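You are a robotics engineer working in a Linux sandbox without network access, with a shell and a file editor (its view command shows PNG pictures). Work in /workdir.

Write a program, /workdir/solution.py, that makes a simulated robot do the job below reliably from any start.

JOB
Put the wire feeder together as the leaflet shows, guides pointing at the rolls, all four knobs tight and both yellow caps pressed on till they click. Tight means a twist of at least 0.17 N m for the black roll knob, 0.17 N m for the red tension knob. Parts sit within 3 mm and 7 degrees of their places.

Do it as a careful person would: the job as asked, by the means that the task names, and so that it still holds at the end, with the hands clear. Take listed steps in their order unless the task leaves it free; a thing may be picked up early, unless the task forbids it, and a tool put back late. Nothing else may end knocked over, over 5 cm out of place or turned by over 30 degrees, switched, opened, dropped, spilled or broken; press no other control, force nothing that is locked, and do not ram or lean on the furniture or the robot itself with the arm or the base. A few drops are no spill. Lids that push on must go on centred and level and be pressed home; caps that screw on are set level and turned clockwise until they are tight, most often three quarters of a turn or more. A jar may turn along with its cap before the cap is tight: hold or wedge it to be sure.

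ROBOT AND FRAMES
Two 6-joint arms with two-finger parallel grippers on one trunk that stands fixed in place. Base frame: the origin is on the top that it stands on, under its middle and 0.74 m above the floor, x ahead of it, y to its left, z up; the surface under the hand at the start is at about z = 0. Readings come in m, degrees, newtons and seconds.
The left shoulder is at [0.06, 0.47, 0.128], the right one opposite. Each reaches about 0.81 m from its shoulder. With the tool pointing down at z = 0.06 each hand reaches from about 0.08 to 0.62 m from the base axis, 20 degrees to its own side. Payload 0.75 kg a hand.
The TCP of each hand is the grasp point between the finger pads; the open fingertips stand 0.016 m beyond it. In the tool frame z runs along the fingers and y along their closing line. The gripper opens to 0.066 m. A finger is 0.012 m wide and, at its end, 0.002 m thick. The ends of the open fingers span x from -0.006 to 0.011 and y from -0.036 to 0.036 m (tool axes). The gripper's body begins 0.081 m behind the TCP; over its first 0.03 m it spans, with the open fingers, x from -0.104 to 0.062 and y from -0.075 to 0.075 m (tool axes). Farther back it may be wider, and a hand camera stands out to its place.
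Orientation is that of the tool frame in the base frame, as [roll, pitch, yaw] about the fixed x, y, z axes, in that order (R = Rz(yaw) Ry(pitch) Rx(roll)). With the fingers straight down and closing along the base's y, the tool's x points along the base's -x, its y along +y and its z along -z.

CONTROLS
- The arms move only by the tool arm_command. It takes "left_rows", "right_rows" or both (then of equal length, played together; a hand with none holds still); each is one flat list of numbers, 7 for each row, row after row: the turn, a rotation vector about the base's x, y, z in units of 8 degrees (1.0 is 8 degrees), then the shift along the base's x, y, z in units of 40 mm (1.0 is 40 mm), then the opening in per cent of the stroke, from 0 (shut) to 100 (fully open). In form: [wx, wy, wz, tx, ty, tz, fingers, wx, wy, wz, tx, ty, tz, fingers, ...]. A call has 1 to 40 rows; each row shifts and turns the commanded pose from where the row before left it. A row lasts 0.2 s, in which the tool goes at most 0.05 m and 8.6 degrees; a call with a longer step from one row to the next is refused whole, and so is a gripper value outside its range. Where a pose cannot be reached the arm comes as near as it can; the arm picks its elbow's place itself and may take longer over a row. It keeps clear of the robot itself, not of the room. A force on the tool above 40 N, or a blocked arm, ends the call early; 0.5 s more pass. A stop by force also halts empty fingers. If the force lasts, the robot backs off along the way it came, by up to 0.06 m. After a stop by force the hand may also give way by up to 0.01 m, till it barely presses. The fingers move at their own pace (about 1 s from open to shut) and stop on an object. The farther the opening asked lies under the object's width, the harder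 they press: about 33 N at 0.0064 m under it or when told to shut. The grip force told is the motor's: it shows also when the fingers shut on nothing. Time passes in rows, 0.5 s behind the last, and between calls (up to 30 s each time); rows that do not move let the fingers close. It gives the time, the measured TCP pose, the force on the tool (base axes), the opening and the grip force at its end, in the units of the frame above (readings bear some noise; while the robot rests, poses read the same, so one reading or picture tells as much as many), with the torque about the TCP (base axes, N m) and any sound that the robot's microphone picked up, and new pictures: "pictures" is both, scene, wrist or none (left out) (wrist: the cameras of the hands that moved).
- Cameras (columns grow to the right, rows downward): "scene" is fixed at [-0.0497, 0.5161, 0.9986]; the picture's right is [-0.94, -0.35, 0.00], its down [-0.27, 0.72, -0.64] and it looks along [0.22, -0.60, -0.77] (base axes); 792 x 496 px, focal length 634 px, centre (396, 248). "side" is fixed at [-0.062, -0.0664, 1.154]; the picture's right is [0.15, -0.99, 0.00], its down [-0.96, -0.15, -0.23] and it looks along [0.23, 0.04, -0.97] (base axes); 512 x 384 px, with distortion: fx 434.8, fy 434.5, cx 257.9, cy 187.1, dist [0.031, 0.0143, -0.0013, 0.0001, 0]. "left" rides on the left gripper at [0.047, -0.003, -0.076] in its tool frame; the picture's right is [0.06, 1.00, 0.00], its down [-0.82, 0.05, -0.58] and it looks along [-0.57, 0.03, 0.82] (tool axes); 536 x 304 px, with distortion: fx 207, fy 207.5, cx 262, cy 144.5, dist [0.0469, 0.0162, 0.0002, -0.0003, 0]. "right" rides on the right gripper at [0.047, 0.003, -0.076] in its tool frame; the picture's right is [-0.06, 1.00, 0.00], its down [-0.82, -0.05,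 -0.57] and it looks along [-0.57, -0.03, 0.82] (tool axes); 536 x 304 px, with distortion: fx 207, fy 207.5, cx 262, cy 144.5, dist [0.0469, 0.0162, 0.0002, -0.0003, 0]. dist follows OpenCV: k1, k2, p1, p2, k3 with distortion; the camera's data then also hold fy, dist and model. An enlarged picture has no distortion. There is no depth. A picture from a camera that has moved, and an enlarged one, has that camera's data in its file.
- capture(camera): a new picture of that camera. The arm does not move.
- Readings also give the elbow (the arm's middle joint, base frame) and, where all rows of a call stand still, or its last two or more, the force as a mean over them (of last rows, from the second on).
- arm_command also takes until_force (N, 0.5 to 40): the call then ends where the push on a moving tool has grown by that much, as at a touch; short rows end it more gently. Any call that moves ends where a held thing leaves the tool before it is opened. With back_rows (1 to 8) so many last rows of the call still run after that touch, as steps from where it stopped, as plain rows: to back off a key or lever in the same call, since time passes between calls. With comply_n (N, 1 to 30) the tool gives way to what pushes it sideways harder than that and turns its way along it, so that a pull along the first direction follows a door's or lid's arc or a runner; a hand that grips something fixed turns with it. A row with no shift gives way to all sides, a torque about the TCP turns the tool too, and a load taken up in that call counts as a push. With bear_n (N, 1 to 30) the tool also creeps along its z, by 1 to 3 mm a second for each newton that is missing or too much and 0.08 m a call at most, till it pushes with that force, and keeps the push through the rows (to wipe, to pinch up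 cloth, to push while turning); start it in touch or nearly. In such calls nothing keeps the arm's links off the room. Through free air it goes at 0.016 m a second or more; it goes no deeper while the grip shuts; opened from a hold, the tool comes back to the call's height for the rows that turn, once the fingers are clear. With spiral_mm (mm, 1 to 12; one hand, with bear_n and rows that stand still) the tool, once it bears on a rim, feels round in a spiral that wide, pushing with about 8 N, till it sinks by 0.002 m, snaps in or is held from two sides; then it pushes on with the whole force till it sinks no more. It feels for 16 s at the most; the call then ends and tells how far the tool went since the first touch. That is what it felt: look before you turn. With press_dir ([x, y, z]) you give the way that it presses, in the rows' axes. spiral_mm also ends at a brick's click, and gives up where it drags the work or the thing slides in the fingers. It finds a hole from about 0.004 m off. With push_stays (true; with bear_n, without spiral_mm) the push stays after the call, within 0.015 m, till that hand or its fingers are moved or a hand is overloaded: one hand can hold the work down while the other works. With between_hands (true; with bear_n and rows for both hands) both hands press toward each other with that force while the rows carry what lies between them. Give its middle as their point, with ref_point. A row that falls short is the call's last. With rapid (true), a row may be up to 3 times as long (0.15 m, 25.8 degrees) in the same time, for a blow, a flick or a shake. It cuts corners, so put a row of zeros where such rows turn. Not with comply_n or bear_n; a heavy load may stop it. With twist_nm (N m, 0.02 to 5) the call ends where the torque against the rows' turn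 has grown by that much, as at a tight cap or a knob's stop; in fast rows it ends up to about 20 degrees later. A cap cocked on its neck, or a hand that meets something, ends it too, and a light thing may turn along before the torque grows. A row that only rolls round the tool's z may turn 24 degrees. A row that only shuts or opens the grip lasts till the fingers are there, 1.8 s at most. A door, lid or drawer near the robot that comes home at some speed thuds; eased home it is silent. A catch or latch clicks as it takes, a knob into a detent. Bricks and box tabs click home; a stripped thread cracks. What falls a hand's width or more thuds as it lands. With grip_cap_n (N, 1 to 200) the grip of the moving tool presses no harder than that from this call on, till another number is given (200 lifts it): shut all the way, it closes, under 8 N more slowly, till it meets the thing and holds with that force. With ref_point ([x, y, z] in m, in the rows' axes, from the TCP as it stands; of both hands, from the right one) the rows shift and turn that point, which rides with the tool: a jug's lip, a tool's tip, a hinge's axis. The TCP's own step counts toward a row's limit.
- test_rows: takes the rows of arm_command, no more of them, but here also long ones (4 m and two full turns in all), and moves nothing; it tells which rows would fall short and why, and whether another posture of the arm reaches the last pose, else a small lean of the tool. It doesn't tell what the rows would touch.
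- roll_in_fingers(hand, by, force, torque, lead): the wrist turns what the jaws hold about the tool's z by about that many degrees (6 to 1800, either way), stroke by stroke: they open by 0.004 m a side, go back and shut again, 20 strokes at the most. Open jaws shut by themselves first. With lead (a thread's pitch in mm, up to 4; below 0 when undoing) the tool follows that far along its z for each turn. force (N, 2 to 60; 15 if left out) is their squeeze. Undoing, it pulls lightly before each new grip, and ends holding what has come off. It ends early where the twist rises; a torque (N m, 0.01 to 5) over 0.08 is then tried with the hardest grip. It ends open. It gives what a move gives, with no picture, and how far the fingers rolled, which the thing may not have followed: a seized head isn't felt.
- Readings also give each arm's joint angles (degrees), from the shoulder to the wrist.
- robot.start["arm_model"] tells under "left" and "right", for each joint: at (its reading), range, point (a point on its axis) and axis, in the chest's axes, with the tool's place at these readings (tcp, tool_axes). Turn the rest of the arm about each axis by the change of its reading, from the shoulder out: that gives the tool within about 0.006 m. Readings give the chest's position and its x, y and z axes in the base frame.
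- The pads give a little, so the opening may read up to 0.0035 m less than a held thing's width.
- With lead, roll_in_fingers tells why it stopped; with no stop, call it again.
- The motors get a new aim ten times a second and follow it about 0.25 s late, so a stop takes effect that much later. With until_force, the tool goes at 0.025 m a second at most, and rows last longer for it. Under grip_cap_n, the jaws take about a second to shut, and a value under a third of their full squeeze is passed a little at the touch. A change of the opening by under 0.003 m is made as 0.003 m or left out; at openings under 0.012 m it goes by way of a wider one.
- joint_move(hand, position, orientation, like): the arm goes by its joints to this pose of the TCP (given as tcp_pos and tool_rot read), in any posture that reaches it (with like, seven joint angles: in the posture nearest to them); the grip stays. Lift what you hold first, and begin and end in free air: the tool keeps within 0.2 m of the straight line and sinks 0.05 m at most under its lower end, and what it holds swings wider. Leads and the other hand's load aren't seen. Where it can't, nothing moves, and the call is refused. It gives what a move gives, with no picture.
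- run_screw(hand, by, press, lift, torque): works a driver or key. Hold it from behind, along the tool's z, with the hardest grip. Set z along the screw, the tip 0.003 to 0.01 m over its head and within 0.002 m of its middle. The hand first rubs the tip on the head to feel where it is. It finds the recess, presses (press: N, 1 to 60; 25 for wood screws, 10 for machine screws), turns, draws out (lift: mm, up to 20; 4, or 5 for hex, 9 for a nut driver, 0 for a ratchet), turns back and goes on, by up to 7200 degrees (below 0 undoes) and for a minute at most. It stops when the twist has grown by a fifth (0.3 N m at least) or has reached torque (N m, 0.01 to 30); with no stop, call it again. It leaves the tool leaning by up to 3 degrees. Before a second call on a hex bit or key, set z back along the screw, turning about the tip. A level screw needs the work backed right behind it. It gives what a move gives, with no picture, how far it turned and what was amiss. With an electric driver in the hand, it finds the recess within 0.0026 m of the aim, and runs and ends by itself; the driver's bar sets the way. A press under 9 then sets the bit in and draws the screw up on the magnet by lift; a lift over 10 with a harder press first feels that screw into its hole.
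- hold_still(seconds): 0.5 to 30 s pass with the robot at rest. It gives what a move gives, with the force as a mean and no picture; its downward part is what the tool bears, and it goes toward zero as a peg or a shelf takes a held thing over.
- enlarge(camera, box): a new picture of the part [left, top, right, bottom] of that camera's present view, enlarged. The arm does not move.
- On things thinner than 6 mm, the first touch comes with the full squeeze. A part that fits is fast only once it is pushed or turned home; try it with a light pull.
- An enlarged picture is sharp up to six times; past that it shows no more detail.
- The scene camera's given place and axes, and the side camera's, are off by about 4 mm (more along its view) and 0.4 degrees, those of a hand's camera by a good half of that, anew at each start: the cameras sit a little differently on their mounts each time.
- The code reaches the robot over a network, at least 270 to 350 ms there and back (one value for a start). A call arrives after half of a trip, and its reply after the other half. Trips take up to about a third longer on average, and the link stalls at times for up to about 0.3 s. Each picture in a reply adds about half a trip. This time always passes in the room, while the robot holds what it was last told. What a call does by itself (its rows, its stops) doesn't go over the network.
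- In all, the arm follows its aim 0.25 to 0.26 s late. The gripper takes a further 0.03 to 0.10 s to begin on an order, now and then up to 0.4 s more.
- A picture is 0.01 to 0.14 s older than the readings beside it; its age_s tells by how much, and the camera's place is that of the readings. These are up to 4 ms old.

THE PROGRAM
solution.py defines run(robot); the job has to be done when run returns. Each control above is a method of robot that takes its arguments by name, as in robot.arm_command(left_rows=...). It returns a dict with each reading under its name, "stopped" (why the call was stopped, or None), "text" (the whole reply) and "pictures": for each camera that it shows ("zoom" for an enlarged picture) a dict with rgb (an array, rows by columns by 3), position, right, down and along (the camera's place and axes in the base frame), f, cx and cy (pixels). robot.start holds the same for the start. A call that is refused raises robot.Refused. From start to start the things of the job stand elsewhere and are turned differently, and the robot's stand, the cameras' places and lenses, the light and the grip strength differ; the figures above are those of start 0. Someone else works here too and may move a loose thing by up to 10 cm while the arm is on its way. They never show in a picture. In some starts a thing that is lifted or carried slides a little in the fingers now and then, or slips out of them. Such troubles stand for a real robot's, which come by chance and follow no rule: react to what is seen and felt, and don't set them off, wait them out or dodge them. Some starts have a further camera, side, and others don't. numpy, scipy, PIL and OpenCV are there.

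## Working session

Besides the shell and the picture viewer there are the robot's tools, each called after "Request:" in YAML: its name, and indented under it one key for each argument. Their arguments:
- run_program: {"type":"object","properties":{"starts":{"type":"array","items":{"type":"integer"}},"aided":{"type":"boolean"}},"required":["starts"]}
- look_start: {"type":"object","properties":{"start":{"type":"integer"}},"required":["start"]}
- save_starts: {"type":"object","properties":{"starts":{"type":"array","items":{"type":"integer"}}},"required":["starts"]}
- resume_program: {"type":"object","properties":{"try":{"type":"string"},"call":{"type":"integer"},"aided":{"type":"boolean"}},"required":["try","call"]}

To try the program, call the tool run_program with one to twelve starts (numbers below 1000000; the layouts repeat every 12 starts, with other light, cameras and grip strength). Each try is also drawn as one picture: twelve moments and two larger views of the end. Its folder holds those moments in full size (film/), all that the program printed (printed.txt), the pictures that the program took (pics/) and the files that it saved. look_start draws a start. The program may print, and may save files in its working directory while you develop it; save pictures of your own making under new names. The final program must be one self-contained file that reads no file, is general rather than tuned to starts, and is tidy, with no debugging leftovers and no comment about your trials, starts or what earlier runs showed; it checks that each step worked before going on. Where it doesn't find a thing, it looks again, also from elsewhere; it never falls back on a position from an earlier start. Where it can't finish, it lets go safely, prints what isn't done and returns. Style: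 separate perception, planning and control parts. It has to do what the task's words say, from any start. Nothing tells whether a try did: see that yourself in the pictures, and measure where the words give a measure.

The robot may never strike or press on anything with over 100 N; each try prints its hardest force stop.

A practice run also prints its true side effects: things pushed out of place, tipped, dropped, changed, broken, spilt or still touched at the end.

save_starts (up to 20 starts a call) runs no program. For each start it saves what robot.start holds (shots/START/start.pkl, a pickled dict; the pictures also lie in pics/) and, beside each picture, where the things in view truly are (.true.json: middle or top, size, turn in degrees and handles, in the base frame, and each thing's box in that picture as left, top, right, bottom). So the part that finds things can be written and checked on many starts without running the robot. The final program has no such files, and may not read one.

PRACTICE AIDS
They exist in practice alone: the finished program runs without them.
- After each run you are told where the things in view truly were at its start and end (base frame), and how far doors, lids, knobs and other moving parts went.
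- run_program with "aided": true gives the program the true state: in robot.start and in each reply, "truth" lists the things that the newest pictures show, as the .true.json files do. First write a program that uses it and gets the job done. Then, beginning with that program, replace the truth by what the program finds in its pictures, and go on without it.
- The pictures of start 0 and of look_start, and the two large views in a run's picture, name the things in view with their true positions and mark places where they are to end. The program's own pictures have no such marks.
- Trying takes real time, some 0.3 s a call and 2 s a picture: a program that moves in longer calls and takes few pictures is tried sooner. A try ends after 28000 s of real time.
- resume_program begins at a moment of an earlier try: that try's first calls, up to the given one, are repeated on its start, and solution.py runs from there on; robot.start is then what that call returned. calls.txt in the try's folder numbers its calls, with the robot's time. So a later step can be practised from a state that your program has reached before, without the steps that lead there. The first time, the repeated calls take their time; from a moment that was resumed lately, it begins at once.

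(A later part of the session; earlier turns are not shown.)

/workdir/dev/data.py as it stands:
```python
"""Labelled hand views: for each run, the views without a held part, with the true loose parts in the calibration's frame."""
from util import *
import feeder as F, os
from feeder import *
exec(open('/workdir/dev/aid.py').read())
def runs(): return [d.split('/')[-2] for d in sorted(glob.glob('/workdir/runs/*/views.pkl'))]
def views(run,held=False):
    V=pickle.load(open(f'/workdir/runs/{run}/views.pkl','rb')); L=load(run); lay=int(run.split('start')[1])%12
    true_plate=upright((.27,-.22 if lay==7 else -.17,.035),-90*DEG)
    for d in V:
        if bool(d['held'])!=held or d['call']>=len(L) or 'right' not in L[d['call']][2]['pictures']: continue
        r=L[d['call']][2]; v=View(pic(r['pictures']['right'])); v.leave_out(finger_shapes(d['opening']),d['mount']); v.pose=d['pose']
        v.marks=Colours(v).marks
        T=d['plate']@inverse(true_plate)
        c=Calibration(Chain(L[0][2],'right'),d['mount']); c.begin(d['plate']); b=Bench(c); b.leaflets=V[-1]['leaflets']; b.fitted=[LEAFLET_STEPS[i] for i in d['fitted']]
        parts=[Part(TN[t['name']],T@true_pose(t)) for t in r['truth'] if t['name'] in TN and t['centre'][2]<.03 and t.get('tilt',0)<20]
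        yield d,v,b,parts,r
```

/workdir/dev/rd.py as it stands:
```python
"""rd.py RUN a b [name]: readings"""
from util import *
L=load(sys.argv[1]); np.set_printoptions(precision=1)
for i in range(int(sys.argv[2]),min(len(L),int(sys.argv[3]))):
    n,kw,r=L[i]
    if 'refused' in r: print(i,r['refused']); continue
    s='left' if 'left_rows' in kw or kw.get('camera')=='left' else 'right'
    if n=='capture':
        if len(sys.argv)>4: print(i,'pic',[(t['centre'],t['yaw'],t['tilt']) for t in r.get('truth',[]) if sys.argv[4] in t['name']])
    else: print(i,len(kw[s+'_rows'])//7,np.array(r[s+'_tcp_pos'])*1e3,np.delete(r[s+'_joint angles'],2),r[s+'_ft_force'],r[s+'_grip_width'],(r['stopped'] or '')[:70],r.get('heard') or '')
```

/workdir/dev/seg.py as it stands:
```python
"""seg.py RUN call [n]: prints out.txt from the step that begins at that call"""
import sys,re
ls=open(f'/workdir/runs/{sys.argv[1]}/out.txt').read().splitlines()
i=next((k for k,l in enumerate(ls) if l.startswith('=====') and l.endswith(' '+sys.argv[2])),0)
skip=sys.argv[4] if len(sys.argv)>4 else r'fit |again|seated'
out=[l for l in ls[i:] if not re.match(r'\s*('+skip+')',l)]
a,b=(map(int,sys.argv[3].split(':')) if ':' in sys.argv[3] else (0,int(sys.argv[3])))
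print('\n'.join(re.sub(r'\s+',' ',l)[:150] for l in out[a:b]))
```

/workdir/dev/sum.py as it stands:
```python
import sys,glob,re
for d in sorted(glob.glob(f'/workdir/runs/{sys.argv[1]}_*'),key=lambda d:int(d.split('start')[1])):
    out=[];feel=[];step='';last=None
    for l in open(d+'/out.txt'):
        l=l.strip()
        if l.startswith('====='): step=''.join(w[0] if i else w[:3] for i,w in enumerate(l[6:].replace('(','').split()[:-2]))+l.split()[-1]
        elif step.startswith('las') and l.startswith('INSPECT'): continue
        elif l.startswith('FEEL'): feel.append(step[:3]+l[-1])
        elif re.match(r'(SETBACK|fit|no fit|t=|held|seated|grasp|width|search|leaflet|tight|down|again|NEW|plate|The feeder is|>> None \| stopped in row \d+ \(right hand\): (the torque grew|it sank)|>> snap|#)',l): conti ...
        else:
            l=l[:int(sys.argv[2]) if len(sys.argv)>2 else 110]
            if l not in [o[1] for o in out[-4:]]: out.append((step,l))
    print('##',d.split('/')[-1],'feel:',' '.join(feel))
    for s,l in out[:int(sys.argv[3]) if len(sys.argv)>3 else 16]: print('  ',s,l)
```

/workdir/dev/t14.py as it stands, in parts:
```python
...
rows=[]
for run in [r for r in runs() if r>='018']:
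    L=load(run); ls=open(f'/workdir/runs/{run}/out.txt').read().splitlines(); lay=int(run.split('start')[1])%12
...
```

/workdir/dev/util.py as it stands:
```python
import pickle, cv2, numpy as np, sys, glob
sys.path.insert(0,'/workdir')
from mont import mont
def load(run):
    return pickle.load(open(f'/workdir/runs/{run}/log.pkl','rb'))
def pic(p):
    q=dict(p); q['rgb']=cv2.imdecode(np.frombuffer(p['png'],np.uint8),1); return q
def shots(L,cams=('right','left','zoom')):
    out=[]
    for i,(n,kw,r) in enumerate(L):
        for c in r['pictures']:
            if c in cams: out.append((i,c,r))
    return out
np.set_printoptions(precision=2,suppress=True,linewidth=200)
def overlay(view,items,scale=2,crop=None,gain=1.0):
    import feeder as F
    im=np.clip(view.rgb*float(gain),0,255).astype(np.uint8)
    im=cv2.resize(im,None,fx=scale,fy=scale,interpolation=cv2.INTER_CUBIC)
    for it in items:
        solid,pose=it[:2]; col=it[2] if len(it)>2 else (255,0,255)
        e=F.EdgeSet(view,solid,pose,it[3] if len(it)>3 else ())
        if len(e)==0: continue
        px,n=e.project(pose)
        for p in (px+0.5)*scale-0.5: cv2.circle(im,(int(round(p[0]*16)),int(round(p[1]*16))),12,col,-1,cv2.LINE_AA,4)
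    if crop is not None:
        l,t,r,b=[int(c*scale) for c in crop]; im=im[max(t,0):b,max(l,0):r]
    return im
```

Request:
run_program:
  starts: [108,113,118,119,121,122,123,124,126,127]
  aided: true

```text
start 108: the program ran to its end; ended at 1517 s after 758 calls; force stops 0; side effects: none; picture: runs/022_start108/film.png
truly, at the start (base frame, m): blue wire guide middle [0.105, -0.026, 0.015], turned 4.0 degrees; white wire guide middle [0.278, -0.018, 0.015], turned -138.0 degrees; brass wire guide middle [0.373, -0.097, 0.015], turned -128.0 degrees; drive roll middle [0.108, 0.111, 0.007], turned -129.0 degrees; pressure arm middle [0.25, -0.394, 0.012], turned -123.0 degrees; drive roll middle [0.276, 0.113, 0.007], turned 174.0 degrees; pressure arm middle [0.111, -0.181, 0.012], turned -45.0 degrees; black roll knob middle [0.4, -0.007, 0.009], turned -164.0 degrees; red tension knob middle [0.169, -0.375, 0.016], turned -176.0 degrees; yellow pivot cap middle [0.257, -0.491, 0.008], turned -100.0 degrees; black roll knob middle [0.296, 0.062, 0.009], turned -92.0 degrees; red tension knob middle [0.34, -0.372, 0.016], turned -142.0 degrees; yellow pivot cap middle [0.396, -0.406, 0.008], turned -100.0 degrees; leaflet middle [0.559, 0.34, 0.133], turned -90.0 degrees; brass retaining cap middle [0.31, 0.49, 0.016], turned -90.0 degrees; copper nozzle middle [0.22, 0.49, 0.023], turned -90.0 degrees
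truly, at the end (base frame, m): blue wire guide middle [0.27, -0.08, 0.042], turned -90.0 degrees; white wire guide middle [0.27, -0.17, 0.042], turned 90.0 degrees; brass wire guide middle [0.27, -0.262, 0.042], turned 90.0 degrees; drive roll middle [0.25, -0.125, 0.048], turned 179.0 degrees; pressure arm middle [0.299, -0.216, 0.047], turned -90.0 degrees; drive roll middle [0.25, -0.215, 0.048], turned 179.0 degrees; pressure arm middle [0.3, -0.125, 0.047], turned -90.0 degrees; black roll knob middle [0.25, -0.125, 0.064], turned -169.0 degrees; red tension knob middle [0.316, -0.099, 0.069], turned -174.0 degrees; yellow pivot cap middle [0.316, -0.151, 0.061], turned -58.0 degrees; black roll knob middle [0.25, -0.215, 0.064], turned -105.0 degrees; red tension knob middle [0.316, -0.241, 0.069], turned 64.0 degrees; yellow pivot cap middle [0.316, -0.189, 0.061], turned -72.0 degrees; brass retaining cap middle [0.31, 0.49, 0.016], turned -90.0 degrees; copper nozzle middle [0.22, 0.49, 0.023], turned -90.0 degrees; new electrode middle [0.335, 0.25, 0.022], turned -90.0 degrees
real time 1791 cpu 88 calls 759

start 113: the program ran to its end; ended at 1437 s after 743 calls; force stops 0; side effects: none; picture: runs/022_start113/film.png
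truly, at the start (base frame, m): blue wire guide middle [0.186, -0.079, 0.015], turned -115.0 degrees; white wire guide middle [0.128, -0.081, 0.015], turned 116.0 degrees; brass wire guide middle [0.389, -0.079, 0.015], turned -95.0 degrees; drive roll middle [0.14, 0.123, 0.007], turned 25.0 degrees; pressure arm middle [0.22, -0.383, 0.012], turned -163.0 degrees; drive roll middle [0.365, 0.003, 0.007], turned -96.0 degrees; pressure arm middle [0.027, -0.278, 0.012], turned -105.0 degrees; black roll knob middle [0.305, 0.014, 0.009], turned -78.0 degrees; red tension knob middle [0.203, -0.483, 0.016], turned 169.0 degrees; yellow pivot cap middle [0.357, -0.34, 0.008], turned -30.0 degrees; black roll knob middle [0.421, 0.102, 0.009], turned 3.0 degrees; red tension knob middle [0.253, -0.479, 0.016], turned 18.0 degrees; yellow pivot cap middle [0.312, -0.335, 0.008], turned -179.0 degrees; brass retaining cap middle [0.31, 0.49, 0.016], turned -90.0 degrees; leaflet middle [0.559, 0.34, 0.133], turned -90.0 degrees; copper nozzle middle [0.22, 0.49, 0.023], turned -90.0 degrees
truly, at the end (base frame, m): blue wire guide middle [0.27, -0.08, 0.042], turned -90.0 degrees; white wire guide middle [0.27, -0.17, 0.042], turned 90.0 degrees; brass wire guide middle [0.27, -0.261, 0.042], turned 90.0 degrees; drive roll middle [0.25, -0.125, 0.048], turned 0.0 degrees; pressure arm middle [0.299, -0.125, 0.047], turned -91.0 degrees; drive roll middle [0.25, -0.215, 0.048], turned 0.0 degrees; pressure arm middle [0.3, -0.215, 0.047], turned -90.0 degrees; black roll knob middle [0.25, -0.125, 0.064], turned -104.0 degrees; red tension knob middle [0.316, -0.241, 0.069], turned -150.0 degrees; yellow pivot cap middle [0.316, -0.189, 0.061], turned -29.0 degrees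; black roll knob middle [0.25, -0.215, 0.064], turned -38.0 degrees; red tension knob middle [0.316, -0.099, 0.069], turned 50.0 degrees; yellow pivot cap middle [0.316, -0.151, 0.061], turned -164.0 degrees; brass retaining cap middle [0.31, 0.49, 0.016], turned -90.0 degrees; copper nozzle middle [0.22, 0.49, 0.023], turned -90.0 degrees; new electrode middle [0.335, 0.25, 0.022], turned -90.0 degrees
real time 1793 cpu 88 calls 744

start 118: the program ran to its end; ended at 1348 s after 688 calls; force stops 0; side effects: none; picture: runs/022_start118/film.png
truly, at the start (base frame, m): blue wire guide middle [0.306, 0.015, 0.015], turned -107.0 degrees; white wire guide middle [0.241, 0.036, 0.015], turned -85.0 degrees; brass wire guide middle [0.444, -0.04, 0.015], turned -50.0 degrees; drive roll middle [0.1, -0.017, 0.007], turned 23.0 degrees; pressure arm middle [0.178, -0.267, 0.012], turned 94.0 degrees; drive roll middle [0.11, 0.055, 0.007], turned 72.0 degrees; pressure arm middle [0.535, -0.404, 0.012], turned 133.0 degrees; black roll knob middle [0.386, -0.042, 0.009], turned -148.0 degrees; red tension knob middle [0.199, -0.427, 0.016], turned -81.0 degrees; yellow pivot cap middle [0.359, -0.35, 0.008], turned -85.0 degrees; black roll knob middle [0.473, 0.028, 0.009], turned -63.0 degrees; red tension knob middle [0.35, -0.418, 0.016], turned 137.0 degrees; yellow pivot cap middle [0.421, -0.391, 0.008], turned 19.0 degrees; brass retaining cap middle [0.31, 0.49, 0.016], turned -90.0 degrees; copper nozzle middle [0.22, 0.49, 0.023], turned -90.0 degrees; leaflet middle [0.559, 0.34, 0.133], turned -90.0 degrees
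truly, at the end (base frame, m): blue wire guide middle [0.27, -0.08, 0.042], turned -89.0 degrees; white wire guide middle [0.27, -0.17, 0.042], turned 90.0 degrees; brass wire guide middle [0.27, -0.262, 0.042], turned 90.0 degrees; drive roll middle [0.25, -0.215, 0.048], turned -91.0 degrees; pressure arm middle [0.3, -0.125, 0.047], turned -90.0 degrees; drive roll middle [0.25, -0.125, 0.048], turned 89.0 degrees; pressure arm middle [0.299, -0.216, 0.047], turned -90.0 degrees; black roll knob middle [0.25, -0.125, 0.064], turned -165.0 degrees; red tension knob middle [0.316, -0.099, 0.069], turned -81.0 degrees; yellow pivot cap middle [0.316, -0.189, 0.061], turned -70.0 degrees; black roll knob middle [0.25, -0.215, 0.064], turned 101.0 degrees; red tension knob middle [0.316, -0.241, 0.069], turned -32.0 degrees; yellow pivot cap middle [0.316, -0.151, 0.061], turned 50.0 degrees; brass retaining cap middle [0.31, 0.49, 0.016], turned -90.0 degrees; copper nozzle middle [0.22, 0.49, 0.023], turned -90.0 degrees; new electrode middle [0.335, 0.25, 0.022], turned -90.0 degrees
real time 1630 cpu 91 calls 689

start 119: the program ran to its end; ended at 1201 s after 605 calls; force stops 0; side effects: none; picture: runs/022_start119/film.png
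truly, at the start (base frame, m): blue wire guide middle [0.127, 0.114, 0.015], turned 32.0 degrees; white wire guide middle [0.324, -0.017, 0.015], turned -129.0 degrees; brass wire guide middle [0.291, 0.051, 0.015], turned -115.0 degrees; drive roll middle [0.135, -0.014, 0.007], turned -123.0 degrees; pressure arm middle [0.159, -0.126, 0.012], turned -163.0 degrees; drive roll middle [0.24, 0.123, 0.007], turned -112.0 degrees; pressure arm middle [0.11, -0.344, 0.012], turned -71.0 degrees; black roll knob middle [0.424, -0.144, 0.009], turned 161.0 degrees; red tension knob middle [0.15, -0.237, 0.016], turned -164.0 degrees; yellow pivot cap middle [0.381, -0.339, 0.008], turned 122.0 degrees; black roll knob middle [0.311, 0.112, 0.009], turned -95.0 degrees; red tension knob middle [0.214, -0.42, 0.016], turned 122.0 degrees; yellow pivot cap middle [0.301, -0.439, 0.008], turned -50.0 degrees; brass retaining cap middle [0.31, 0.49, 0.016], turned -90.0 degrees; leaflet middle [0.559, 0.34, 0.133], turned -90.0 degrees; copper nozzle middle [0.22, 0.49, 0.023], turned -90.0 degrees
truly, at the end (base frame, m): blue wire guide middle [0.27, -0.08, 0.042], turned -90.0 degrees; white wire guide middle [0.27, -0.17, 0.042], turned -90.0 degrees; brass wire guide middle [0.27, -0.262, 0.042], turned 90.0 degrees; drive roll middle [0.25, -0.125, 0.048], turned 179.0 degrees; pressure arm middle [0.299, -0.215, 0.047], turned -90.0 degrees; drive roll middle [0.25, -0.215, 0.048], turned -90.0 degrees; pressure arm middle [0.3, -0.125, 0.047], turned -90.0 degrees; black roll knob middle [0.25, -0.125, 0.064], turned 179.0 degrees; red tension knob middle [0.316, -0.099, 0.069], turned 171.0 degrees; yellow pivot cap middle [0.316, -0.189, 0.061], turned 167.0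 degrees; black roll knob middle [0.25, -0.215, 0.064], turned -157.0 degrees; red tension knob middle [0.316, -0.241, 0.069], turned 118.0 degrees; yellow pivot cap middle [0.316, -0.151, 0.061], turned -6.0 degrees; brass retaining cap middle [0.31, 0.49, 0.016], turned -90.0 degrees; copper nozzle middle [0.22, 0.49, 0.023], turned -90.0 degrees; new electrode middle [0.335, 0.25, 0.022], turned -90.0 degrees
real time 1381 cpu 71 calls 606

start 121: the program ran to its end; ended at 1477 s after 745 calls; force stops 0; side effects: none; picture: runs/022_start121/film.png
truly, at the start (base frame, m): blue wire guide middle [0.08, -0.061, 0.015], turned 1.0 degrees; white wire guide middle [0.309, 0.022, 0.015], turned -101.0 degrees; brass wire guide middle [0.347, 0.017, 0.015], turned -88.0 degrees; drive roll middle [0.157, -0.014, 0.007], turned -99.0 degrees; pressure arm middle [0.132, -0.308, 0.012], turned -6.0 degrees; drive roll middle [0.239, 0.11, 0.007], turned 79.0 degrees; pressure arm middle [0.438, -0.312, 0.012], turned 144.0 degrees; black roll knob middle [0.388, -0.065, 0.009], turned 113.0 degrees; red tension knob middle [0.034, -0.335, 0.016], turned -101.0 degrees; yellow pivot cap middle [0.323, -0.344, 0.008], turned 55.0 degrees; black roll knob middle [0.461, -0.014, 0.009], turned 34.0 degrees; red tension knob middle [0.198, -0.469, 0.016], turned -54.0 degrees; yellow pivot cap middle [0.314, -0.46, 0.008], turned 92.0 degrees; brass retaining cap middle [0.31, 0.49, 0.016], turned -90.0 degrees; leaflet middle [0.559, 0.34, 0.133], turned -90.0 degrees; copper nozzle middle [0.22, 0.49, 0.023], turned -90.0 degrees
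truly, at the end (base frame, m): blue wire guide middle [0.27, -0.08, 0.042], turned -89.0 degrees; white wire guide middle [0.27, -0.17, 0.042], turned -90.0 degrees; brass wire guide middle [0.27, -0.262, 0.042], turned 90.0 degrees; drive roll middle [0.25, -0.125, 0.048], turned -90.0 degrees; pressure arm middle [0.299, -0.215, 0.047], turned -90.0 degrees; drive roll middle [0.25, -0.215, 0.048], turned 90.0 degrees; pressure arm middle [0.299, -0.126, 0.047], turned -89.0 degrees; black roll knob middle [0.25, -0.125, 0.064], turned 85.0 degrees; red tension knob middle [0.316, -0.241, 0.069], turned -33.0 degrees; yellow pivot cap middle [0.316, -0.189, 0.061], turned 56.0 degrees; black roll knob middle [0.25, -0.215, 0.064], turned 88.0 degrees; red tension knob middle [0.316, -0.099, 0.069], turned -54.0 degrees; yellow pivot cap middle [0.316, -0.151, 0.061], turned 138.0 degrees; brass retaining cap middle [0.31, 0.49, 0.016], turned -90.0 degrees; copper nozzle middle [0.22, 0.49, 0.023], turned -90.0 degrees; leaflet middle [0.559, 0.34, 0.133], turned -90.0 degrees
real time 1945 cpu 106 calls 746

start 122: the program ran to its end; ended at 1369 s after 691 calls; force stops 0; side effects: none; picture: runs/022_start122/film.png
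truly, at the start (base frame, m): blue wire guide middle [0.284, 0.108, 0.015], turned 100.0 degrees; white wire guide middle [0.202, -0.001, 0.015], turned -63.0 degrees; brass wire guide middle [0.42, -0.095, 0.015], turned 76.0 degrees; drive roll middle [0.202, 0.096, 0.007], turned 178.0 degrees; pressure arm middle [0.135, -0.327, 0.012], turned 43.0 degrees; drive roll middle [0.387, 0.076, 0.007], turned -79.0 degrees; pressure arm middle [0.417, -0.344, 0.012], turned 123.0 degrees; black roll knob middle [0.381, 0.004, 0.009], turned -60.0 degrees; red tension knob middle [0.27, -0.353, 0.016], turned 16.0 degrees; yellow pivot cap middle [0.333, -0.423, 0.008], turned 135.0 degrees; black roll knob middle [0.416, 0.18, 0.009], turned -51.0 degrees; red tension knob middle [0.247, -0.423, 0.016], turned -77.0 degrees; yellow pivot cap middle [0.45, -0.428, 0.008], turned 27.0 degrees; brass retaining cap middle [0.31, 0.49, 0.016], turned -90.0 degrees; leaflet middle [0.559, 0.34, 0.133], turned -90.0 degrees; copper nozzle middle [0.22, 0.49, 0.023], turned -90.0 degrees
truly, at the end (base frame, m): blue wire guide middle [0.27, -0.08, 0.042], turned -90.0 degrees; white wire guide middle [0.27, -0.17, 0.042], turned -90.0 degrees; brass wire guide middle [0.27, -0.261, 0.042], turned 89.0 degrees; drive roll middle [0.25, -0.125, 0.048], turned -180.0 degrees; pressure arm middle [0.3, -0.215, 0.047], turned -90.0 degrees; drive roll middle [0.25, -0.215, 0.048], turned 177.0 degrees; pressure arm middle [0.299, -0.125, 0.047], turned -90.0 degrees; black roll knob middle [0.25, -0.125, 0.064], turned -83.0 degrees; red tension knob middle [0.316, -0.099, 0.069], turned 21.0 degrees; yellow pivot cap middle [0.316, -0.189, 0.061], turned 179.0 degrees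; black roll knob middle [0.25, -0.215, 0.064], turned -127.0 degrees; red tension knob middle [0.316, -0.241, 0.069], turned -77.0 degrees; yellow pivot cap middle [0.316, -0.151, 0.061], turned 71.0 degrees; brass retaining cap middle [0.31, 0.49, 0.016], turned -90.0 degrees; copper nozzle middle [0.22, 0.49, 0.023], turned -90.0 degrees; new electrode middle [0.335, 0.25, 0.022], turned -90.0 degrees
real time 1669 cpu 98 calls 692

start 123: the program ran to its end; ended at 1298 s after 670 calls; force stops 0; side effects: none; picture: runs/022_start123/film.png
truly, at the start (base frame, m): blue wire guide middle [0.15, -0.065, 0.015], turned 15.0 degrees; white wire guide middle [0.251, 0.048, 0.015], turned -100.0 degrees; brass wire guide middle [0.369, 0.003, 0.015], turned -121.0 degrees; drive roll middle [0.102, 0.084, 0.007], turned 4.0 degrees; pressure arm middle [0.245, -0.41, 0.012], turned -176.0 degrees; drive roll middle [0.194, 0.096, 0.007], turned 62.0 degrees; pressure arm middle [0.438, -0.095, 0.012], turned 12.0 degrees; black roll knob middle [0.329, 0.067, 0.009], turned -37.0 degrees; red tension knob middle [0.089, -0.243, 0.016], turned 154.0 degrees; yellow pivot cap middle [0.483, -0.301, 0.008], turned -74.0 degrees; black roll knob middle [0.447, 0.082, 0.009], turned 11.0 degrees; red tension knob middle [0.432, -0.286, 0.016], turned 38.0 degrees; yellow pivot cap middle [0.34, -0.334, 0.008], turned 131.0 degrees; brass retaining cap middle [0.31, 0.49, 0.016], turned -90.0 degrees; leaflet middle [0.559, 0.34, 0.133], turned -90.0 degrees; copper nozzle middle [0.22, 0.49, 0.023], turned -90.0 degrees
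truly, at the end (base frame, m): blue wire guide middle [0.27, -0.08, 0.042], turned -90.0 degrees; white wire guide middle [0.27, -0.17, 0.042], turned -90.0 degrees; brass wire guide middle [0.27, -0.262, 0.042], turned 90.0 degrees; drive roll middle [0.25, -0.215, 0.048], turned 0.0 degrees; pressure arm middle [0.299, -0.125, 0.047], turned -90.0 degrees; drive roll middle [0.25, -0.125, 0.048], turned -1.0 degrees; pressure arm middle [0.299, -0.215, 0.047], turned -90.0 degrees; black roll knob middle [0.25, -0.125, 0.064], turned -87.0 degrees; red tension knob middle [0.316, -0.099, 0.069], turned 111.0 degrees; yellow pivot cap middle [0.316, -0.151, 0.061], turned -56.0 degrees; black roll knob middle [0.25, -0.215, 0.064], turned -93.0 degrees; red tension knob middle [0.316, -0.241, 0.069], turned 37.0 degrees; yellow pivot cap middle [0.316, -0.189, 0.061], turned 147.0 degrees; brass retaining cap middle [0.31, 0.49, 0.016], turned -90.0 degrees; copper nozzle middle [0.22, 0.49, 0.023], turned -90.0 degrees; new electrode middle [0.335, 0.25, 0.022], turned -90.0 degrees
real time 1627 cpu 91 calls 671

start 124: the program ran to its end; ended at 1222 s after 655 calls; force stops 0; side effects: none; picture: runs/022_start124/film.png
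truly, at the start (base frame, m): blue wire guide middle [0.092, -0.038, 0.015], turned 65.0 degrees; white wire guide middle [0.396, -0.024, 0.015], turned 110.0 degrees; brass wire guide middle [0.457, -0.005, 0.015], turned -6.0 degrees; drive roll middle [0.105, 0.111, 0.007], turned -126.0 degrees; pressure arm middle [0.179, -0.205, 0.012], turned 72.0 degrees; drive roll middle [0.26, 0.113, 0.007], turned -126.0 degrees; pressure arm middle [0.435, -0.273, 0.012], turned -35.0 degrees; black roll knob middle [0.352, 0.09, 0.009], turned 19.0 degrees; red tension knob middle [0.22, -0.337, 0.016], turned -89.0 degrees; yellow pivot cap middle [0.242, -0.438, 0.008], turned -114.0 degrees; black roll knob middle [0.283, 0.045, 0.009], turned -26.0 degrees; red tension knob middle [0.381, -0.455, 0.016], turned 71.0 degrees; yellow pivot cap middle [0.29, -0.411, 0.008], turned 81.0 degrees; brass retaining cap middle [0.31, 0.49, 0.016], turned -90.0 degrees; leaflet middle [0.559, 0.34, 0.133], turned -90.0 degrees; copper nozzle middle [0.22, 0.49, 0.023], turned -90.0 degrees
truly, at the end (base frame, m): blue wire guide middle [0.27, -0.08, 0.042], turned -90.0 degrees; white wire guide middle [0.27, -0.17, 0.042], turned 90.0 degrees; brass wire guide middle [0.27, -0.262, 0.042], turned 90.0 degrees; drive roll middle [0.25, -0.125, 0.048], turned 178.0 degrees; pressure arm middle [0.3, -0.125, 0.047], turned -90.0 degrees; drive roll middle [0.25, -0.215, 0.048], turned -90.0 degrees; pressure arm middle [0.299, -0.215, 0.047], turned -89.0 degrees; black roll knob middle [0.25, -0.215, 0.064], turned -84.0 degrees; red tension knob middle [0.316, -0.241, 0.069], turned -140.0 degrees; yellow pivot cap middle [0.316, -0.189, 0.061], turned -70.0 degrees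; black roll knob middle [0.25, -0.125, 0.064], turned -37.0 degrees; red tension knob middle [0.316, -0.099, 0.069], turned 104.0 degrees; yellow pivot cap middle [0.316, -0.151, 0.061], turned 121.0 degrees; brass retaining cap middle [0.31, 0.49, 0.016], turned -90.0 degrees; copper nozzle middle [0.22, 0.49, 0.023], turned -90.0 degrees; new electrode middle [0.335, 0.25, 0.022], turned -90.0 degrees
real time 1559 cpu 75 calls 656

start 126: the program ran to its end; ended at 1411 s after 684 calls; force stops 0; side effects: none; picture: runs/022_start126/film.png
truly, at the start (base frame, m): blue wire guide middle [0.097, 0.046, 0.015], turned -63.0 degrees; white wire guide middle [0.302, -0.039, 0.015], turned -152.0 degrees; brass wire guide middle [0.403, -0.025, 0.015], turned -63.0 degrees; drive roll middle [0.216, 0.126, 0.007], turned -82.0 degrees; pressure arm middle [0.125, -0.235, 0.012], turned 173.0 degrees; drive roll middle [0.281, 0.125, 0.007], turned -60.0 degrees; pressure arm middle [0.023, -0.323, 0.012], turned -37.0 degrees; black roll knob middle [0.326, 0.022, 0.009], turned -124.0 degrees; red tension knob middle [0.369, -0.368, 0.016], turned -34.0 degrees; yellow pivot cap middle [0.253, -0.483, 0.008], turned 53.0 degrees; black roll knob middle [0.394, 0.118, 0.009], turned -75.0 degrees; red tension knob middle [0.268, -0.426, 0.016], turned -30.0 degrees; yellow pivot cap middle [0.295, -0.376, 0.008], turned -135.0 degrees; brass retaining cap middle [0.31, 0.49, 0.016], turned -90.0 degrees; copper nozzle middle [0.22, 0.49, 0.023], turned -90.0 degrees; leaflet middle [0.559, 0.34, 0.133], turned -90.0 degrees
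truly, at the end (base frame, m): blue wire guide middle [0.27, -0.08, 0.042], turned -90.0 degrees; white wire guide middle [0.27, -0.17, 0.042], turned 90.0 degrees; brass wire guide middle [0.27, -0.262, 0.042], turned 90.0 degrees; drive roll middle [0.25, -0.125, 0.048], turned 180.0 degrees; pressure arm middle [0.299, -0.125, 0.047], turned -90.0 degrees; drive roll middle [0.25, -0.215, 0.048], turned 89.0 degrees; pressure arm middle [0.299, -0.215, 0.047], turned -90.0 degrees; black roll knob middle [0.25, -0.125, 0.064], turned -131.0 degrees; red tension knob middle [0.316, -0.241, 0.069], turned -40.0 degrees; yellow pivot cap middle [0.316, -0.189, 0.061], turned -86.0 degrees; black roll knob middle [0.25, -0.215, 0.064], turned 163.0 degrees; red tension knob middle [0.316, -0.099, 0.069], turned 0.0 degrees; yellow pivot cap middle [0.316, -0.151, 0.061], turned -90.0 degrees; brass retaining cap middle [0.31, 0.49, 0.016], turned -90.0 degrees; copper nozzle middle [0.22, 0.49, 0.023], turned -90.0 degrees; new electrode middle [0.335, 0.25, 0.022], turned -90.0 degrees
real time 1792 cpu 95 calls 685

start 127: the program ran to its end; ended at 1318 s after 694 calls; force stops 0; side effects: none; picture: runs/022_start127/film.png
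truly, at the start (base frame, m): blue wire guide middle [0.11, -0.17, 0.015], turned -16.0 degrees; white wire guide middle [0.206, -0.093, 0.015], turned 85.0 degrees; brass wire guide middle [0.281, -0.048, 0.015], turned -14.0 degrees; drive roll middle [0.115, 0.083, 0.007], turned -19.0 degrees; pressure arm middle [0.253, -0.394, 0.012], turned -172.0 degrees; drive roll middle [0.273, 0.008, 0.007], turned 59.0 degrees; pressure arm middle [0.137, -0.251, 0.012], turned -27.0 degrees; black roll knob middle [0.368, -0.037, 0.009], turned -77.0 degrees; red tension knob middle [-0.002, -0.324, 0.016], turned 28.0 degrees; yellow pivot cap middle [0.266, -0.523, 0.008], turned -109.0 degrees; black roll knob middle [0.387, 0.076, 0.009], turned 20.0 degrees; red tension knob middle [0.368, -0.529, 0.016], turned 37.0 degrees; yellow pivot cap middle [0.379, -0.38, 0.008], turned 164.0 degrees; brass retaining cap middle [0.31, 0.44, 0.016], turned -90.0 degrees; copper nozzle middle [0.22, 0.44, 0.023], turned -90.0 degrees; leaflet middle [0.559, 0.29, 0.133], turned -90.0 degrees
truly, at the end (base frame, m): blue wire guide middle [0.27, -0.13, 0.042], turned -90.0 degrees; white wire guide middle [0.27, -0.22, 0.042], turned 90.0 degrees; brass wire guide middle [0.27, -0.312, 0.042], turned 90.0 degrees; drive roll middle [0.25, -0.265, 0.048], turned -1.0 degrees; pressure arm middle [0.299, -0.265, 0.047], turned -90.0 degrees; drive roll middle [0.25, -0.175, 0.048], turned -1.0 degrees; pressure arm middle [0.299, -0.176, 0.047], turned -90.0 degrees; black roll knob middle [0.25, -0.175, 0.064], turned -95.0 degrees; red tension knob middle [0.316, -0.149, 0.069], turned -67.0 degrees; yellow pivot cap middle [0.316, -0.201, 0.061], turned -50.0 degrees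; black roll knob middle [0.25, -0.265, 0.064], turned 124.0 degrees; red tension knob middle [0.316, -0.291, 0.069], turned 127.0 degrees; yellow pivot cap middle [0.316, -0.239, 0.061], turned 180.0 degrees; brass retaining cap middle [0.31, 0.44, 0.016], turned -90.0 degrees; copper nozzle middle [0.22, 0.44, 0.023], turned -90.0 degrees; leaflet middle [0.559, 0.29, 0.133], turned -90.0 degrees
real time 1616 cpu 88 calls 695
```

```bash
cd /workdir && cp tmp/solution_020.py solution.py && cp -r src tmp/src_022 && grep -c DROPPED runs/022_*/out.txt | cut -d: -f2 | tr '\n' ' '; echo; python3 dev/sum.py 022 120 60 | grep -v "DROPPED\|(practice)\|slipped out"; cd dev; sed -i "s/r>='018'/r>='022'/" t14.py; python3 t14.py | cut -c1-200
```

```text
5 5 5 5 5 5 5 5 5 5 
## 022_start108 feel: pre0
   whigm32 ASIDE [0. 9. 0.]
   whigm46 set down at [210.  20.   0.] 0.0
   driros145 drive roll (outlet side): the fingers did not close on the part
   driros145 FORGET drive roll [270.9 116.7   6.8]
   redtkis458 >> None | stopped in row 4 (right hand): the held thing left the tool; the commanded pose is now the measured one
   redtkis458 COCKED
   redtkos570 set down at [ 300. -385.    0.] 0.0
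   redtkos570 set down at [ 313.9 -423.    12.3] 90.0
   redtkos570 set down at [ 300. -415.    0.] 0.0
   redtkos570 set down at [ 323.  -416.1   12.3] 90.0
   redtkos570 set down at [ 315. -430.    0.] 0.0
   redtkos570 red tension knob (outlet side): the part cannot be taken up in a way that fits
## 022_start113 feel: 
   blugis19 set down at [ 122.  -261.6    0. ] 0.0
   blarkis154 COCKED
   blarkos253 set down at [ 105. -160.    0.] 0.0
   redtkos581 >> None | row 7 (row 7: the arm would meet the robot's body; short by 0.005 m and 5.0 degrees)
   redtkos581 red tension knob (outlet side): row 7 (row 7: the arm would meet the robot's body; short by 0.005 m and 5.0 degrees)
   redtkos586 >> None | row 3 (row 3: the arm would meet the robot's body; short by 0.021 m and 6.0 degrees)
   redtkos586 red tension knob (outlet side): row 3 (row 3: the arm would meet the robot's body; short by 0.021 m and 6.0 degrees)
   redtkos591 >> None | row 3 (row 3: the arm would meet the robot's body; short by 0.011 m and 2.0 degrees)
   redtkos591 red tension knob (outlet side): row 3 (row 3: the arm would meet the robot's body; short by 0.011 m and 2.0 degrees)
   redtkos596 >> None | row 3 (row 3: the arm would meet the robot's body; short by 0.01 m and 1.0 degrees)
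   redtkos596 red tension knob (outlet side): row 3 (row 3: the arm would meet the robot's body; short by 0.01 m and 1.0 degrees)
   redtkos601 >> None | row 3 (row 3: the arm would meet the robot's body; short by 0.011 m and 0.0 degrees)
   redtkos601 red tension knob (outlet side): row 3 (row 3: the arm would meet the robot's body; short by 0.011 m and 0.0 degrees)
   redtkos606 >> None | row 13 (row 13: the arm would meet the robot's body; short by 0.012 m and 0.0 degrees)
   redtkos606 red tension knob (outlet side): row 13 (row 13: the arm would meet the robot's body; short by 0.012 m and 0.0 degrees)
   redtkos606 FORGET red tension knob [ 183.4 -504.4   12.3]
   redtkos611 set down at [ 270.  -429.    12.3] 90.0
   redtkos611 set down at [ 270. -460.    0.] 0.0
## 022_start118 feel: bra0
   whigm48 set down at [ 135. -145.    0.] 0.0
   blarkos252 NO GRASP [461.4  50.6  12.3] 90.00000000000001 17.111461394796933
   blarkos252 HELP [461.4  50.6  12.3] call 252
   blarkos252 set down at [202.8  15.5  12.3] 90.0
   blarkos252 set down at [ 105. -160.    0.] 0.0
   redtkos568 set down at [ 255. -385.    0.] 0.0
## 022_start119 feel: 
   blarkos232 set down at [195.  20.   0.] 0.0
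## 022_start121 feel: blu0 pre0
   whigm64 NO GRASP [318.8  19.6   6.9] 90.0 14.994662711776558
   whigm64 HELP [318.8  19.6   6.9] call 64
   whigm64 ASIDE [-9.  0.  0.]
   whigm64 set down at [225.  50.   0.] 0.0
   blarkos264 set down at [195.  20.   0.] 0.0
   blarkos279 set down at [ 435.  -439.    12.3] 90.0
   blarkos279 set down at [ 435. -430.    0.] 0.0
   preais392 FORGET pressure arm [ 435.6 -312.5   11.5]
   preais392 GONE
   redtkos611 set down at [  31.1 -227.    12.3] 90.0
   redtkos611 set down at [  45. -235.    0.] 0.0
## 022_start122 feel: pre0
    FORGET drive roll [ 426.9 -338.2    6.8]
   blugis17 set down at [ 135.  -148.9    0. ] 0.0
   driros138 set down at [ 105.  -160.    -0.3] 0.0
   blarkos260 set down at [195.  20.   0.] 0.0
   blarkos274 NO GRASP [415.4 177.2  12.3] 90.0 inf
   blarkos274 HELP [415.4 177.2  12.3] call 276
   blarkos274 NO GRASP [ 441.5 -339.4    9. ] 0.0 inf
   blarkos274 set down at [195.  20.   0.] 0.0
## 022_start123 feel: 
    FORGET yellow cap [365.6  10.3   8. ]
   blugis25 ROUTE TIGHT [-19, -11]
   blugis25 ROUTE TIGHT [-49, -49]
   blugis25 ROUTE TIGHT [-48, -49]
   blugis25 ROUTE TIGHT [-48, -44]
   blugis25 ROUTE TIGHT [-47, -43]
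   blugis25 ROUTE TIGHT [-46, -27]
   blugis25 ROUTE TIGHT [-41, -24]
   blugis25 ROUTE TIGHT [-27, -24]
   blugis25 ROUTE TIGHT [-45, -29]
   blugis25 ROUTE TIGHT [-46, -28]
   blugis25 ROUTE TIGHT [-40, -24]
   blugis25 ROUTE TIGHT [-47, -27]
   blugis25 ROUTE TIGHT [-39, -24]
   blugis25 ROUTE TIGHT [-46, -29]
   blugis25 ROUTE TIGHT [-38, -24]
   blugis25 ROUTE TIGHT [-46, -45]
   blugis25 ROUTE TIGHT [-48, -43]
   blugis25 ROUTE TIGHT [-48, -42]
   blugis25 ROUTE TIGHT [-41, -37]
   blugis25 ROUTE TIGHT [-47, -49]
   blugis25 ROUTE TIGHT [-48, -46]
   blugis25 ROUTE TIGHT [-41, -41]
   blugis25 ROUTE TIGHT [-48, -49]
   blugis25 ROUTE TIGHT [-48, -43]
   blugis25 ROUTE TIGHT [-39, -40]
   blugis25 ROUTE TIGHT [-46, -27]
   blugis25 ROUTE TIGHT [-46, -26]
   blugis25 ROUTE TIGHT [-34, -24]
   blugis25 ROUTE TIGHT [-45, -23]
   blugis25 ROUTE TIGHT [-46, -24]
   blugis25 set down at [  63.4 -177.     0. ] 0.0
   blugis25 ROUTE TIGHT [-15, -2]
   driros134 FORGET drive roll [97.4 87.1  6.8]
   driros134 GONE
   driros134 FORGET drive roll [291.1 208.1   6.8]
   driros134 ROUTE TIGHT [-7, -6, -2, -10, -18, -21, -22]
   blarkos247 set down at [195.  20.   0.] 0.0
   redtkos554 not tight [0.09, 0.15, 0.2, 0.23, 0.25, 0.13, 0.12, 0.01, 0.07]
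## 022_start124 feel: blu0
   bragos58 set down at [  73.7 -177.2    0. ] 0.0
   blarkos228 set down at [195.  20.   0.] 0.0
## 022_start126 feel: bra0 dri0 pre0 pre1
   whigm52 ROUTE TIGHT [-3, -2, -1, 0]
   whigm52 ASIDE [4.5 7.8 0. ]
   whigm52 set down at [195.  20.   0.] 0.0
   whigm52 >> None | stopped in row 5 (right hand): the held thing left the tool; the commanded pose is now the measured one
   driros143 set down at [195.   20.   -0.3] 0.0
   blarkos273 set down at [195.  20.   0.] 0.0
   preaos390 set down at [   8.4 -250.4    0. ] 0.0
   yelcos458 set down at [ 390. -490.    0.] 0.0
## 022_start127 feel: pre0
   whigm37 ASIDE [-9.  0.  0.]
   whigm37 set down at [ 135. -130.    0.] 0.0
   whigm52 set down at [ 147.9 -122.5    6.9] 90.0
   whigm52 set down at [  15. -190.    0.] 0.0
   blarkos264 set down at [270. -10.   0.] 0.0
   redtkis472 not tight [0.14, 0.11, 0.06, 0.08]
   redtkos572 set down at [ 300. -490.    0.] 0.0
black roll knob [12, 13, 13, 13, 13, 14, 15, 16, 16, 17, 17, 19, 26, 28, 30, 32, 33, 33, 36, 72]
   (12.0, '022_start124', 143, 0.07, 0.064, '7 [0.19, 0.29, 0.25]', 0)
   (13.0, '022_start108', 177, 0.07, 0.064, '7 [0.27, 0.33]', 0)
   (13.0, '022_start108', 262, 0.07, 0.064, '7 [0.03, 0.03, 0.17, 0.3, 0.33]', 0)
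   (13.0, '022_start113', 154, 0.07, 0.064, '7 [0.11, 0.2, 0.23, 0.2, 0.25, 0.24, 0.2, 0.21, 0.27, 0.32]', 0)
   (13.0, '022_start121', 279, 0.07, 0.064, '7 [0.29, 0.32]', 0)
   (14.0, '022_start126', 191, 0.07, 0.064, '7 [0.15, 0.23, 0.32, 0.4]', 0)
   (33.0, '022_start119', 232, 0.07, 0.064, '7 [0.12, 0.08, 0.09, 0.3, 0.34]', 0)
   (33.0, '022_start123', 164, 0.07, 0.064, '7 [0.25, 0.34, 0.38]', 0)
   (36.0, '022_start126', 273, 0.07, 0.064, '7 [0.08, 0.16, 0.15, 0.29, 0.37]', 0)
   (72.0, '022_start124', 228, 0.07, 0.064, '8 [0.3, 0.28]', 0)
red tension knob [9, 10, 12, 12, 13, 13, 14, 14, 16, 16, 16, 19, 19, 21, 30, 30, 30, 32, 45, 68]
   (9.0, '022_start108', 661, 0.076, 0.069, '7 [-0.04, 0.1, 0.21, 0.31, 0.38]', 0)
   (10.0, '022_start113', 611, 0.076, 0.069, '7 [0.19, 0.27, 0.2, 0.27, 0.28]', 0)
   (12.0, '022_start123', 463, 0.076, 0.069, '7 [0.24, 0.22, 0.16, 0.16, 0.2, 0.22, 0.3, 0.26, 0.29, 0.29]', 0)
   (12.0, '022_start124', 466, 0.076, 0.069, '7 [0.23, 0.19, 0.12, 0.14, 0.13, 0.08, 0.2, 0.34]', 0)
   (13.0, '022_start122', 498, 0.076, 0.069, '7 [0.23, 0.2, 0.11, 0.12, 0.2, 0.21, 0.31, 0.2, 0.21, 0.26, 0.32, 0.29]', 0)
   (13.0, '022_start122', 590, 0.076, 0.069, '7 [0.09, 0.15, 0.04, 0.12, 0.27, 0.35]', 0)
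   (30.0, '022_start126', 585, 0.076, 0.069, '7 [0.31, 0.31, 0.14, 0.29, 0.27, 0.41]', 0)
   (32.0, '022_start127', 586, 0.076, 0.069, '7 [0.33, 0.33]', 0)
   (45.0, '022_start121', 513, 0.076, 0.069, '8 [0.14, 0.18, 0.23, 0.15, 0.21, 0.33, 0.36]', 0)
   (68.0, '022_start124', 559, 0.076, 0.069, '7 [0.25, 0.3]', 0)
```

```bash
cd /workdir && python3 dev/seg.py 022_start113 581 52 'fit|no fit|t=|SETB|>>|seated' | cut -c1-130; python3 dev/rd.py 022_start113 581 586; python3 dev/rd.py 022_start113 606 609
```

```text
===== red tension knob (outlet side) call 581
red tension knob (outlet side): row 7 (row 7: the arm would meet the robot's body; short by 0.005 m and 5.0 degrees)
===== red tension knob (outlet side) call 586
red tension knob (outlet side): row 3 (row 3: the arm would meet the robot's body; short by 0.021 m and 6.0 degrees)
===== red tension knob (outlet side) call 591
red tension knob (outlet side): row 3 (row 3: the arm would meet the robot's body; short by 0.011 m and 2.0 degrees)
===== red tension knob (outlet side) call 596
red tension knob (outlet side): row 3 (row 3: the arm would meet the robot's body; short by 0.01 m and 1.0 degrees)
===== red tension knob (outlet side) call 601
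red tension knob (outlet side): row 3 (row 3: the arm would meet the robot's body; short by 0.011 m and 0.0 degrees)
===== red tension knob (outlet side) call 606
red tension knob (outlet side): row 13 (row 13: the arm would meet the robot's body; short by 0.012 m and 0.0 degrees)
 again red tension knob 0.19 1.0 0.0 0.18 [-10. 5. 0.]
 FORGET red tension knob [ 183.4 -504.4 12.3]
 NEW red tension knob 0.19 1.0 0.94 0.59 [ 240.4 -446.7 12.3] 90
===== red tension knob (outlet side) call 611
 again red tension knob 0.13 1.0 0.93 0.57 [-1. -3.6 0. ]
 grasp [ 239.1 -450.7 20.3] lean 0 q [ 7.4 -24.8 147.8 -4.9 54.6 -37.8] open 49.0 cost 10.13
 width 23.599999999999998 22.1
 held 0.68 185 [-0. -0.6 -0. ] [ 0.3 -1. -2.2]
 set down at [ 270. -429. 12.3] 90.0
 held 0.63 185 [-0. -0. -0.] [ 0. -0. -0.]
 down [ 0.5 -0.1 1.7]
 again red tension knob 0.14 1.0 0.93 0.64 [0.2 0.4 0. ]
 again red tension knob 0.13 1.0 0.91 0.74 [-1.4 -2.6 0. ]
 grasp [ 269.4 -454.9 18.3] lean 32 q [-22.5 -9.9 142.6 27.7 62.5 48.9] open 49.0 cost 5.1
 width 24.0 21.9
 held 0.71 163 [-0.4 -0.5 0. ] [ 1.1 -0.9 -1.5]
 set down at [ 270. -460. 0.] 0.0
 held 0.66 167 [ 0.2 -0.9 0. ] [ 0.1 0.1 -0.6]
 down [-1.1 0.7 -0. ]
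 again red tension knob 0.13 1.0 0.92 0.52 [-1.2 -3.6 0. ]
 grasp [ 266.4 -463.7 26. ] lean 0 q [ 2.8 -19.9 142.7 -4.9 54.7 153.5] open 49.0 cost 0.15
 width 24.0 21.7
 held 0.59 230 [-0.6 -0.1 -0. ] [ 0.5 -0.9 -2.8]
 held 0.61 227 [0. 0.3 0. ] [-0. -0.1 0.4]
 held 0.56 221 [0.1 0.5 0. ] [-0.3 -0.1 0.4]
 tight 7 [0.19, 0.27, 0.2, 0.27, 0.28]
===== last check call 731
 INSPECT red tension knob (inlet side)
 INSPECT yellow cap (outlet side)
 INSPECT black roll knob (outlet side)
 INSPECT brass guide (outlet side)
 INSPECT blue guide (inlet side)
The feeder is assembled.
582 10 [ 203.4 -502.7   73.3] [ 12.  -13.5 143.  -18.5  78.  -12.8] [-0.4, 0.4, 2.0] 0.032  
583 1 [ 203.6 -502.8   72.8] [ 12.1 -13.3 143.  -18.6  78.  -12.8] [-0.9, -0.2, 1.9] 0.032  
584 6 [ 203.2 -503.8  122.1] [ 12.3 -19.8 137.6 -18.6  89.6 -15.9] [0.4, 0.0, -2.7] 0.032  
585 1 [ 203.5 -503.3  122.3] [ 12.4 -19.8 137.6 -18.6  89.6 -15.7] [0.2, -0.6, -2.6] 0.066  
607 14 [ 210.6 -508.5   68.3] [ 18.5  -5.8 142.1 -25.3  80.3 -19.7] [1.2, 0.5, 1.4] 0.032  
608 1 [ 210.5 -508.5   68. ] [ 18.5  -5.8 142.2 -25.3  80.2 -19.7] [-0.4, 0.4, 2.3] 0.032  
```

```bash
cd /workdir && python3 dev/seg.py 022_start108 570 46 'fit|no fit|t=|SETB|>>|seated|held|width|down' | cut -c1-130; python3 dev/rd.py 022_start108 568 665 'red tension' | grep pic | sed 's/(\[0.316[^)]*)//' | cut -c1-70 | awk '{printf "%s | ", $0}'
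```

```text
===== red tension knob (outlet side) call 570
 again red tension knob 0.14 1.0 0.91 0.78 [-0.2 0.1 0. ]
 grasp [ 324.8 -370. 20.1] lean 34 q [ 19.5 17.2 106.9 0.3 89.3 -14.5] open 49.0 cost 7.58
 set down at [ 300. -385. 0.] 0.0
 again red tension knob 0.13 0.57 0.92 0.77 [ 3.8 -0.9 0. ]
 again red tension knob 0.14 1.0 0.59 0.64 [ 1. -0.3 0. ]
 grasp [ 310.4 -385.8 20. ] lean 32 q [ 13.2 12.6 113.4 6. 85.3 11.5] open 49.0 cost 14.66
 set down at [ 313.9 -423. 12.3] 90.0
 again red tension knob 0.11 0.5 0.91 0.87 [ 0.4 -2.6 -0. ]
 again red tension knob 0.14 1.0 0.9 0.79 [-0.3 0.2 0. ]
 grasp [ 305.8 -420. 18.3] lean 32 q [ -0.6 8.6 119.8 14.1 80.5 23.5] open 49.0 cost 5.24
 set down at [ 300. -415. 0.] 0.0
 again red tension knob 0.12 0.54 0.89 0.76 [-1.2 1. 0. ]
 again red tension knob 0.14 1.0 0.81 0.6 [ 1. -0.1 0. ]
 grasp [ 303.1 -412.3 20. ] lean 32 q [ 18.2 10.5 116.6 -7.3 84.4 -8.7] open 49.0 cost 14.58
 set down at [ 323. -416.1 12.3] 90.0
 again red tension knob 0.11 0.46 0.64 0.82 [-0.7 1.1 -0.4]
 again red tension knob 0.12 0.92 0.82 0.71 [-0.4 -0.6 0. ]
 again red tension knob 0.14 1.0 0.81 0.73 [0.8 0.1 0. ]
 grasp [ 310.2 -436.7 17.8] lean 32 q [-16.5 -14.5 147.4 43.1 47.1 75.2] open 49.0 cost 5.5
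 set down at [ 315. -430. 0.] 0.0
red tension knob (outlet side): the part cannot be taken up in a way that fits
===== red tension knob (outlet side) call 661
 again red tension knob 0.14 1.0 0.87 0.64 [-0.4 -1. 0. ]
 grasp [ 314.7 -431.8 26. ] lean 0 q [ 8.6 -9.5 133.2 -1.1 56.3 129.4] open 49.0 cost 0.11
 tight 7 [-0.04, 0.1, 0.21, 0.31, 0.38]
===== last check call 746
 INSPECT red tension knob (inlet side)
 INSPECT yellow cap (outlet side)
 INSPECT black roll knob (outlet side)
 INSPECT brass guide (outlet side)
 INSPECT blue guide (inlet side)
The feeder is assembled.
570 pic [, ([0.318, -0.377, 0.012], -56.0, 90)] | 572 pic [, ([0.318, -0.377, 0.012], -56.0, 90)] | 577 pic [, ([0.319, -0.376, 0.053], -58.0, 90)] | 579 pic [, ([0.304, -0.387, 0.059], 136.0, 178)] | 587 pic [, ([0.306, -0.389, 0.016], 136.0, 180)] | 589 pic [, ([0.306, -0.389, 0.016], 136.0, 180)] | 594 pic [, ([0.308, -0.388, 0.058], 136.0, 180)] | 596 pic [, ([0.305, -0.418, 0.054], -120.0, 90)] | 604 pic [, ([0.3, -0.419, 0.012], -120.0, 90)] | 606 pic [, ([0.3, -0.419, 0.012], -120.0, 90)] | 611 pic [, ([0.303, -0.42, 0.055], -120.0, 90)] | 613 pic [, ([0.305, -0.417, 0.057], 116.0, 178)] | 621 pic [, ([0.299, -0.418, 0.016], 116.0, 180)] | 623 pic [, ([0.299, -0.418, 0.016], 116.0, 180)] | 628 pic [, ([0.301, -0.418, 0.058], 116.0, 180)] | 630 pic [, ([0.317, -0.431, 0.054], -31.0, 89)] | 638 pic [, ([0.315, -0.433, 0.012], -32.0, 90)] | 640 pic [, ([0.315, -0.433, 0.012], -32.0, 90)] | 642 pic [, ([0.315, -0.433, 0.012], -32.0, 90)] | 647 pic [, ([0.317, -0.434, 0.055], -32.0, 90)] | 649 pic [, ([0.316, -0.429, 0.056], 48.0, 1)] | 657 pic [, ([0.316, -0.433, 0.016], 48.0, 0)] | 661 pic [, ([0.316, -0.433, 0.016], 48.0, 0)] | 663 pic [, ([0.316, -0.433, 0.016], 48.0, 0)] | 
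```

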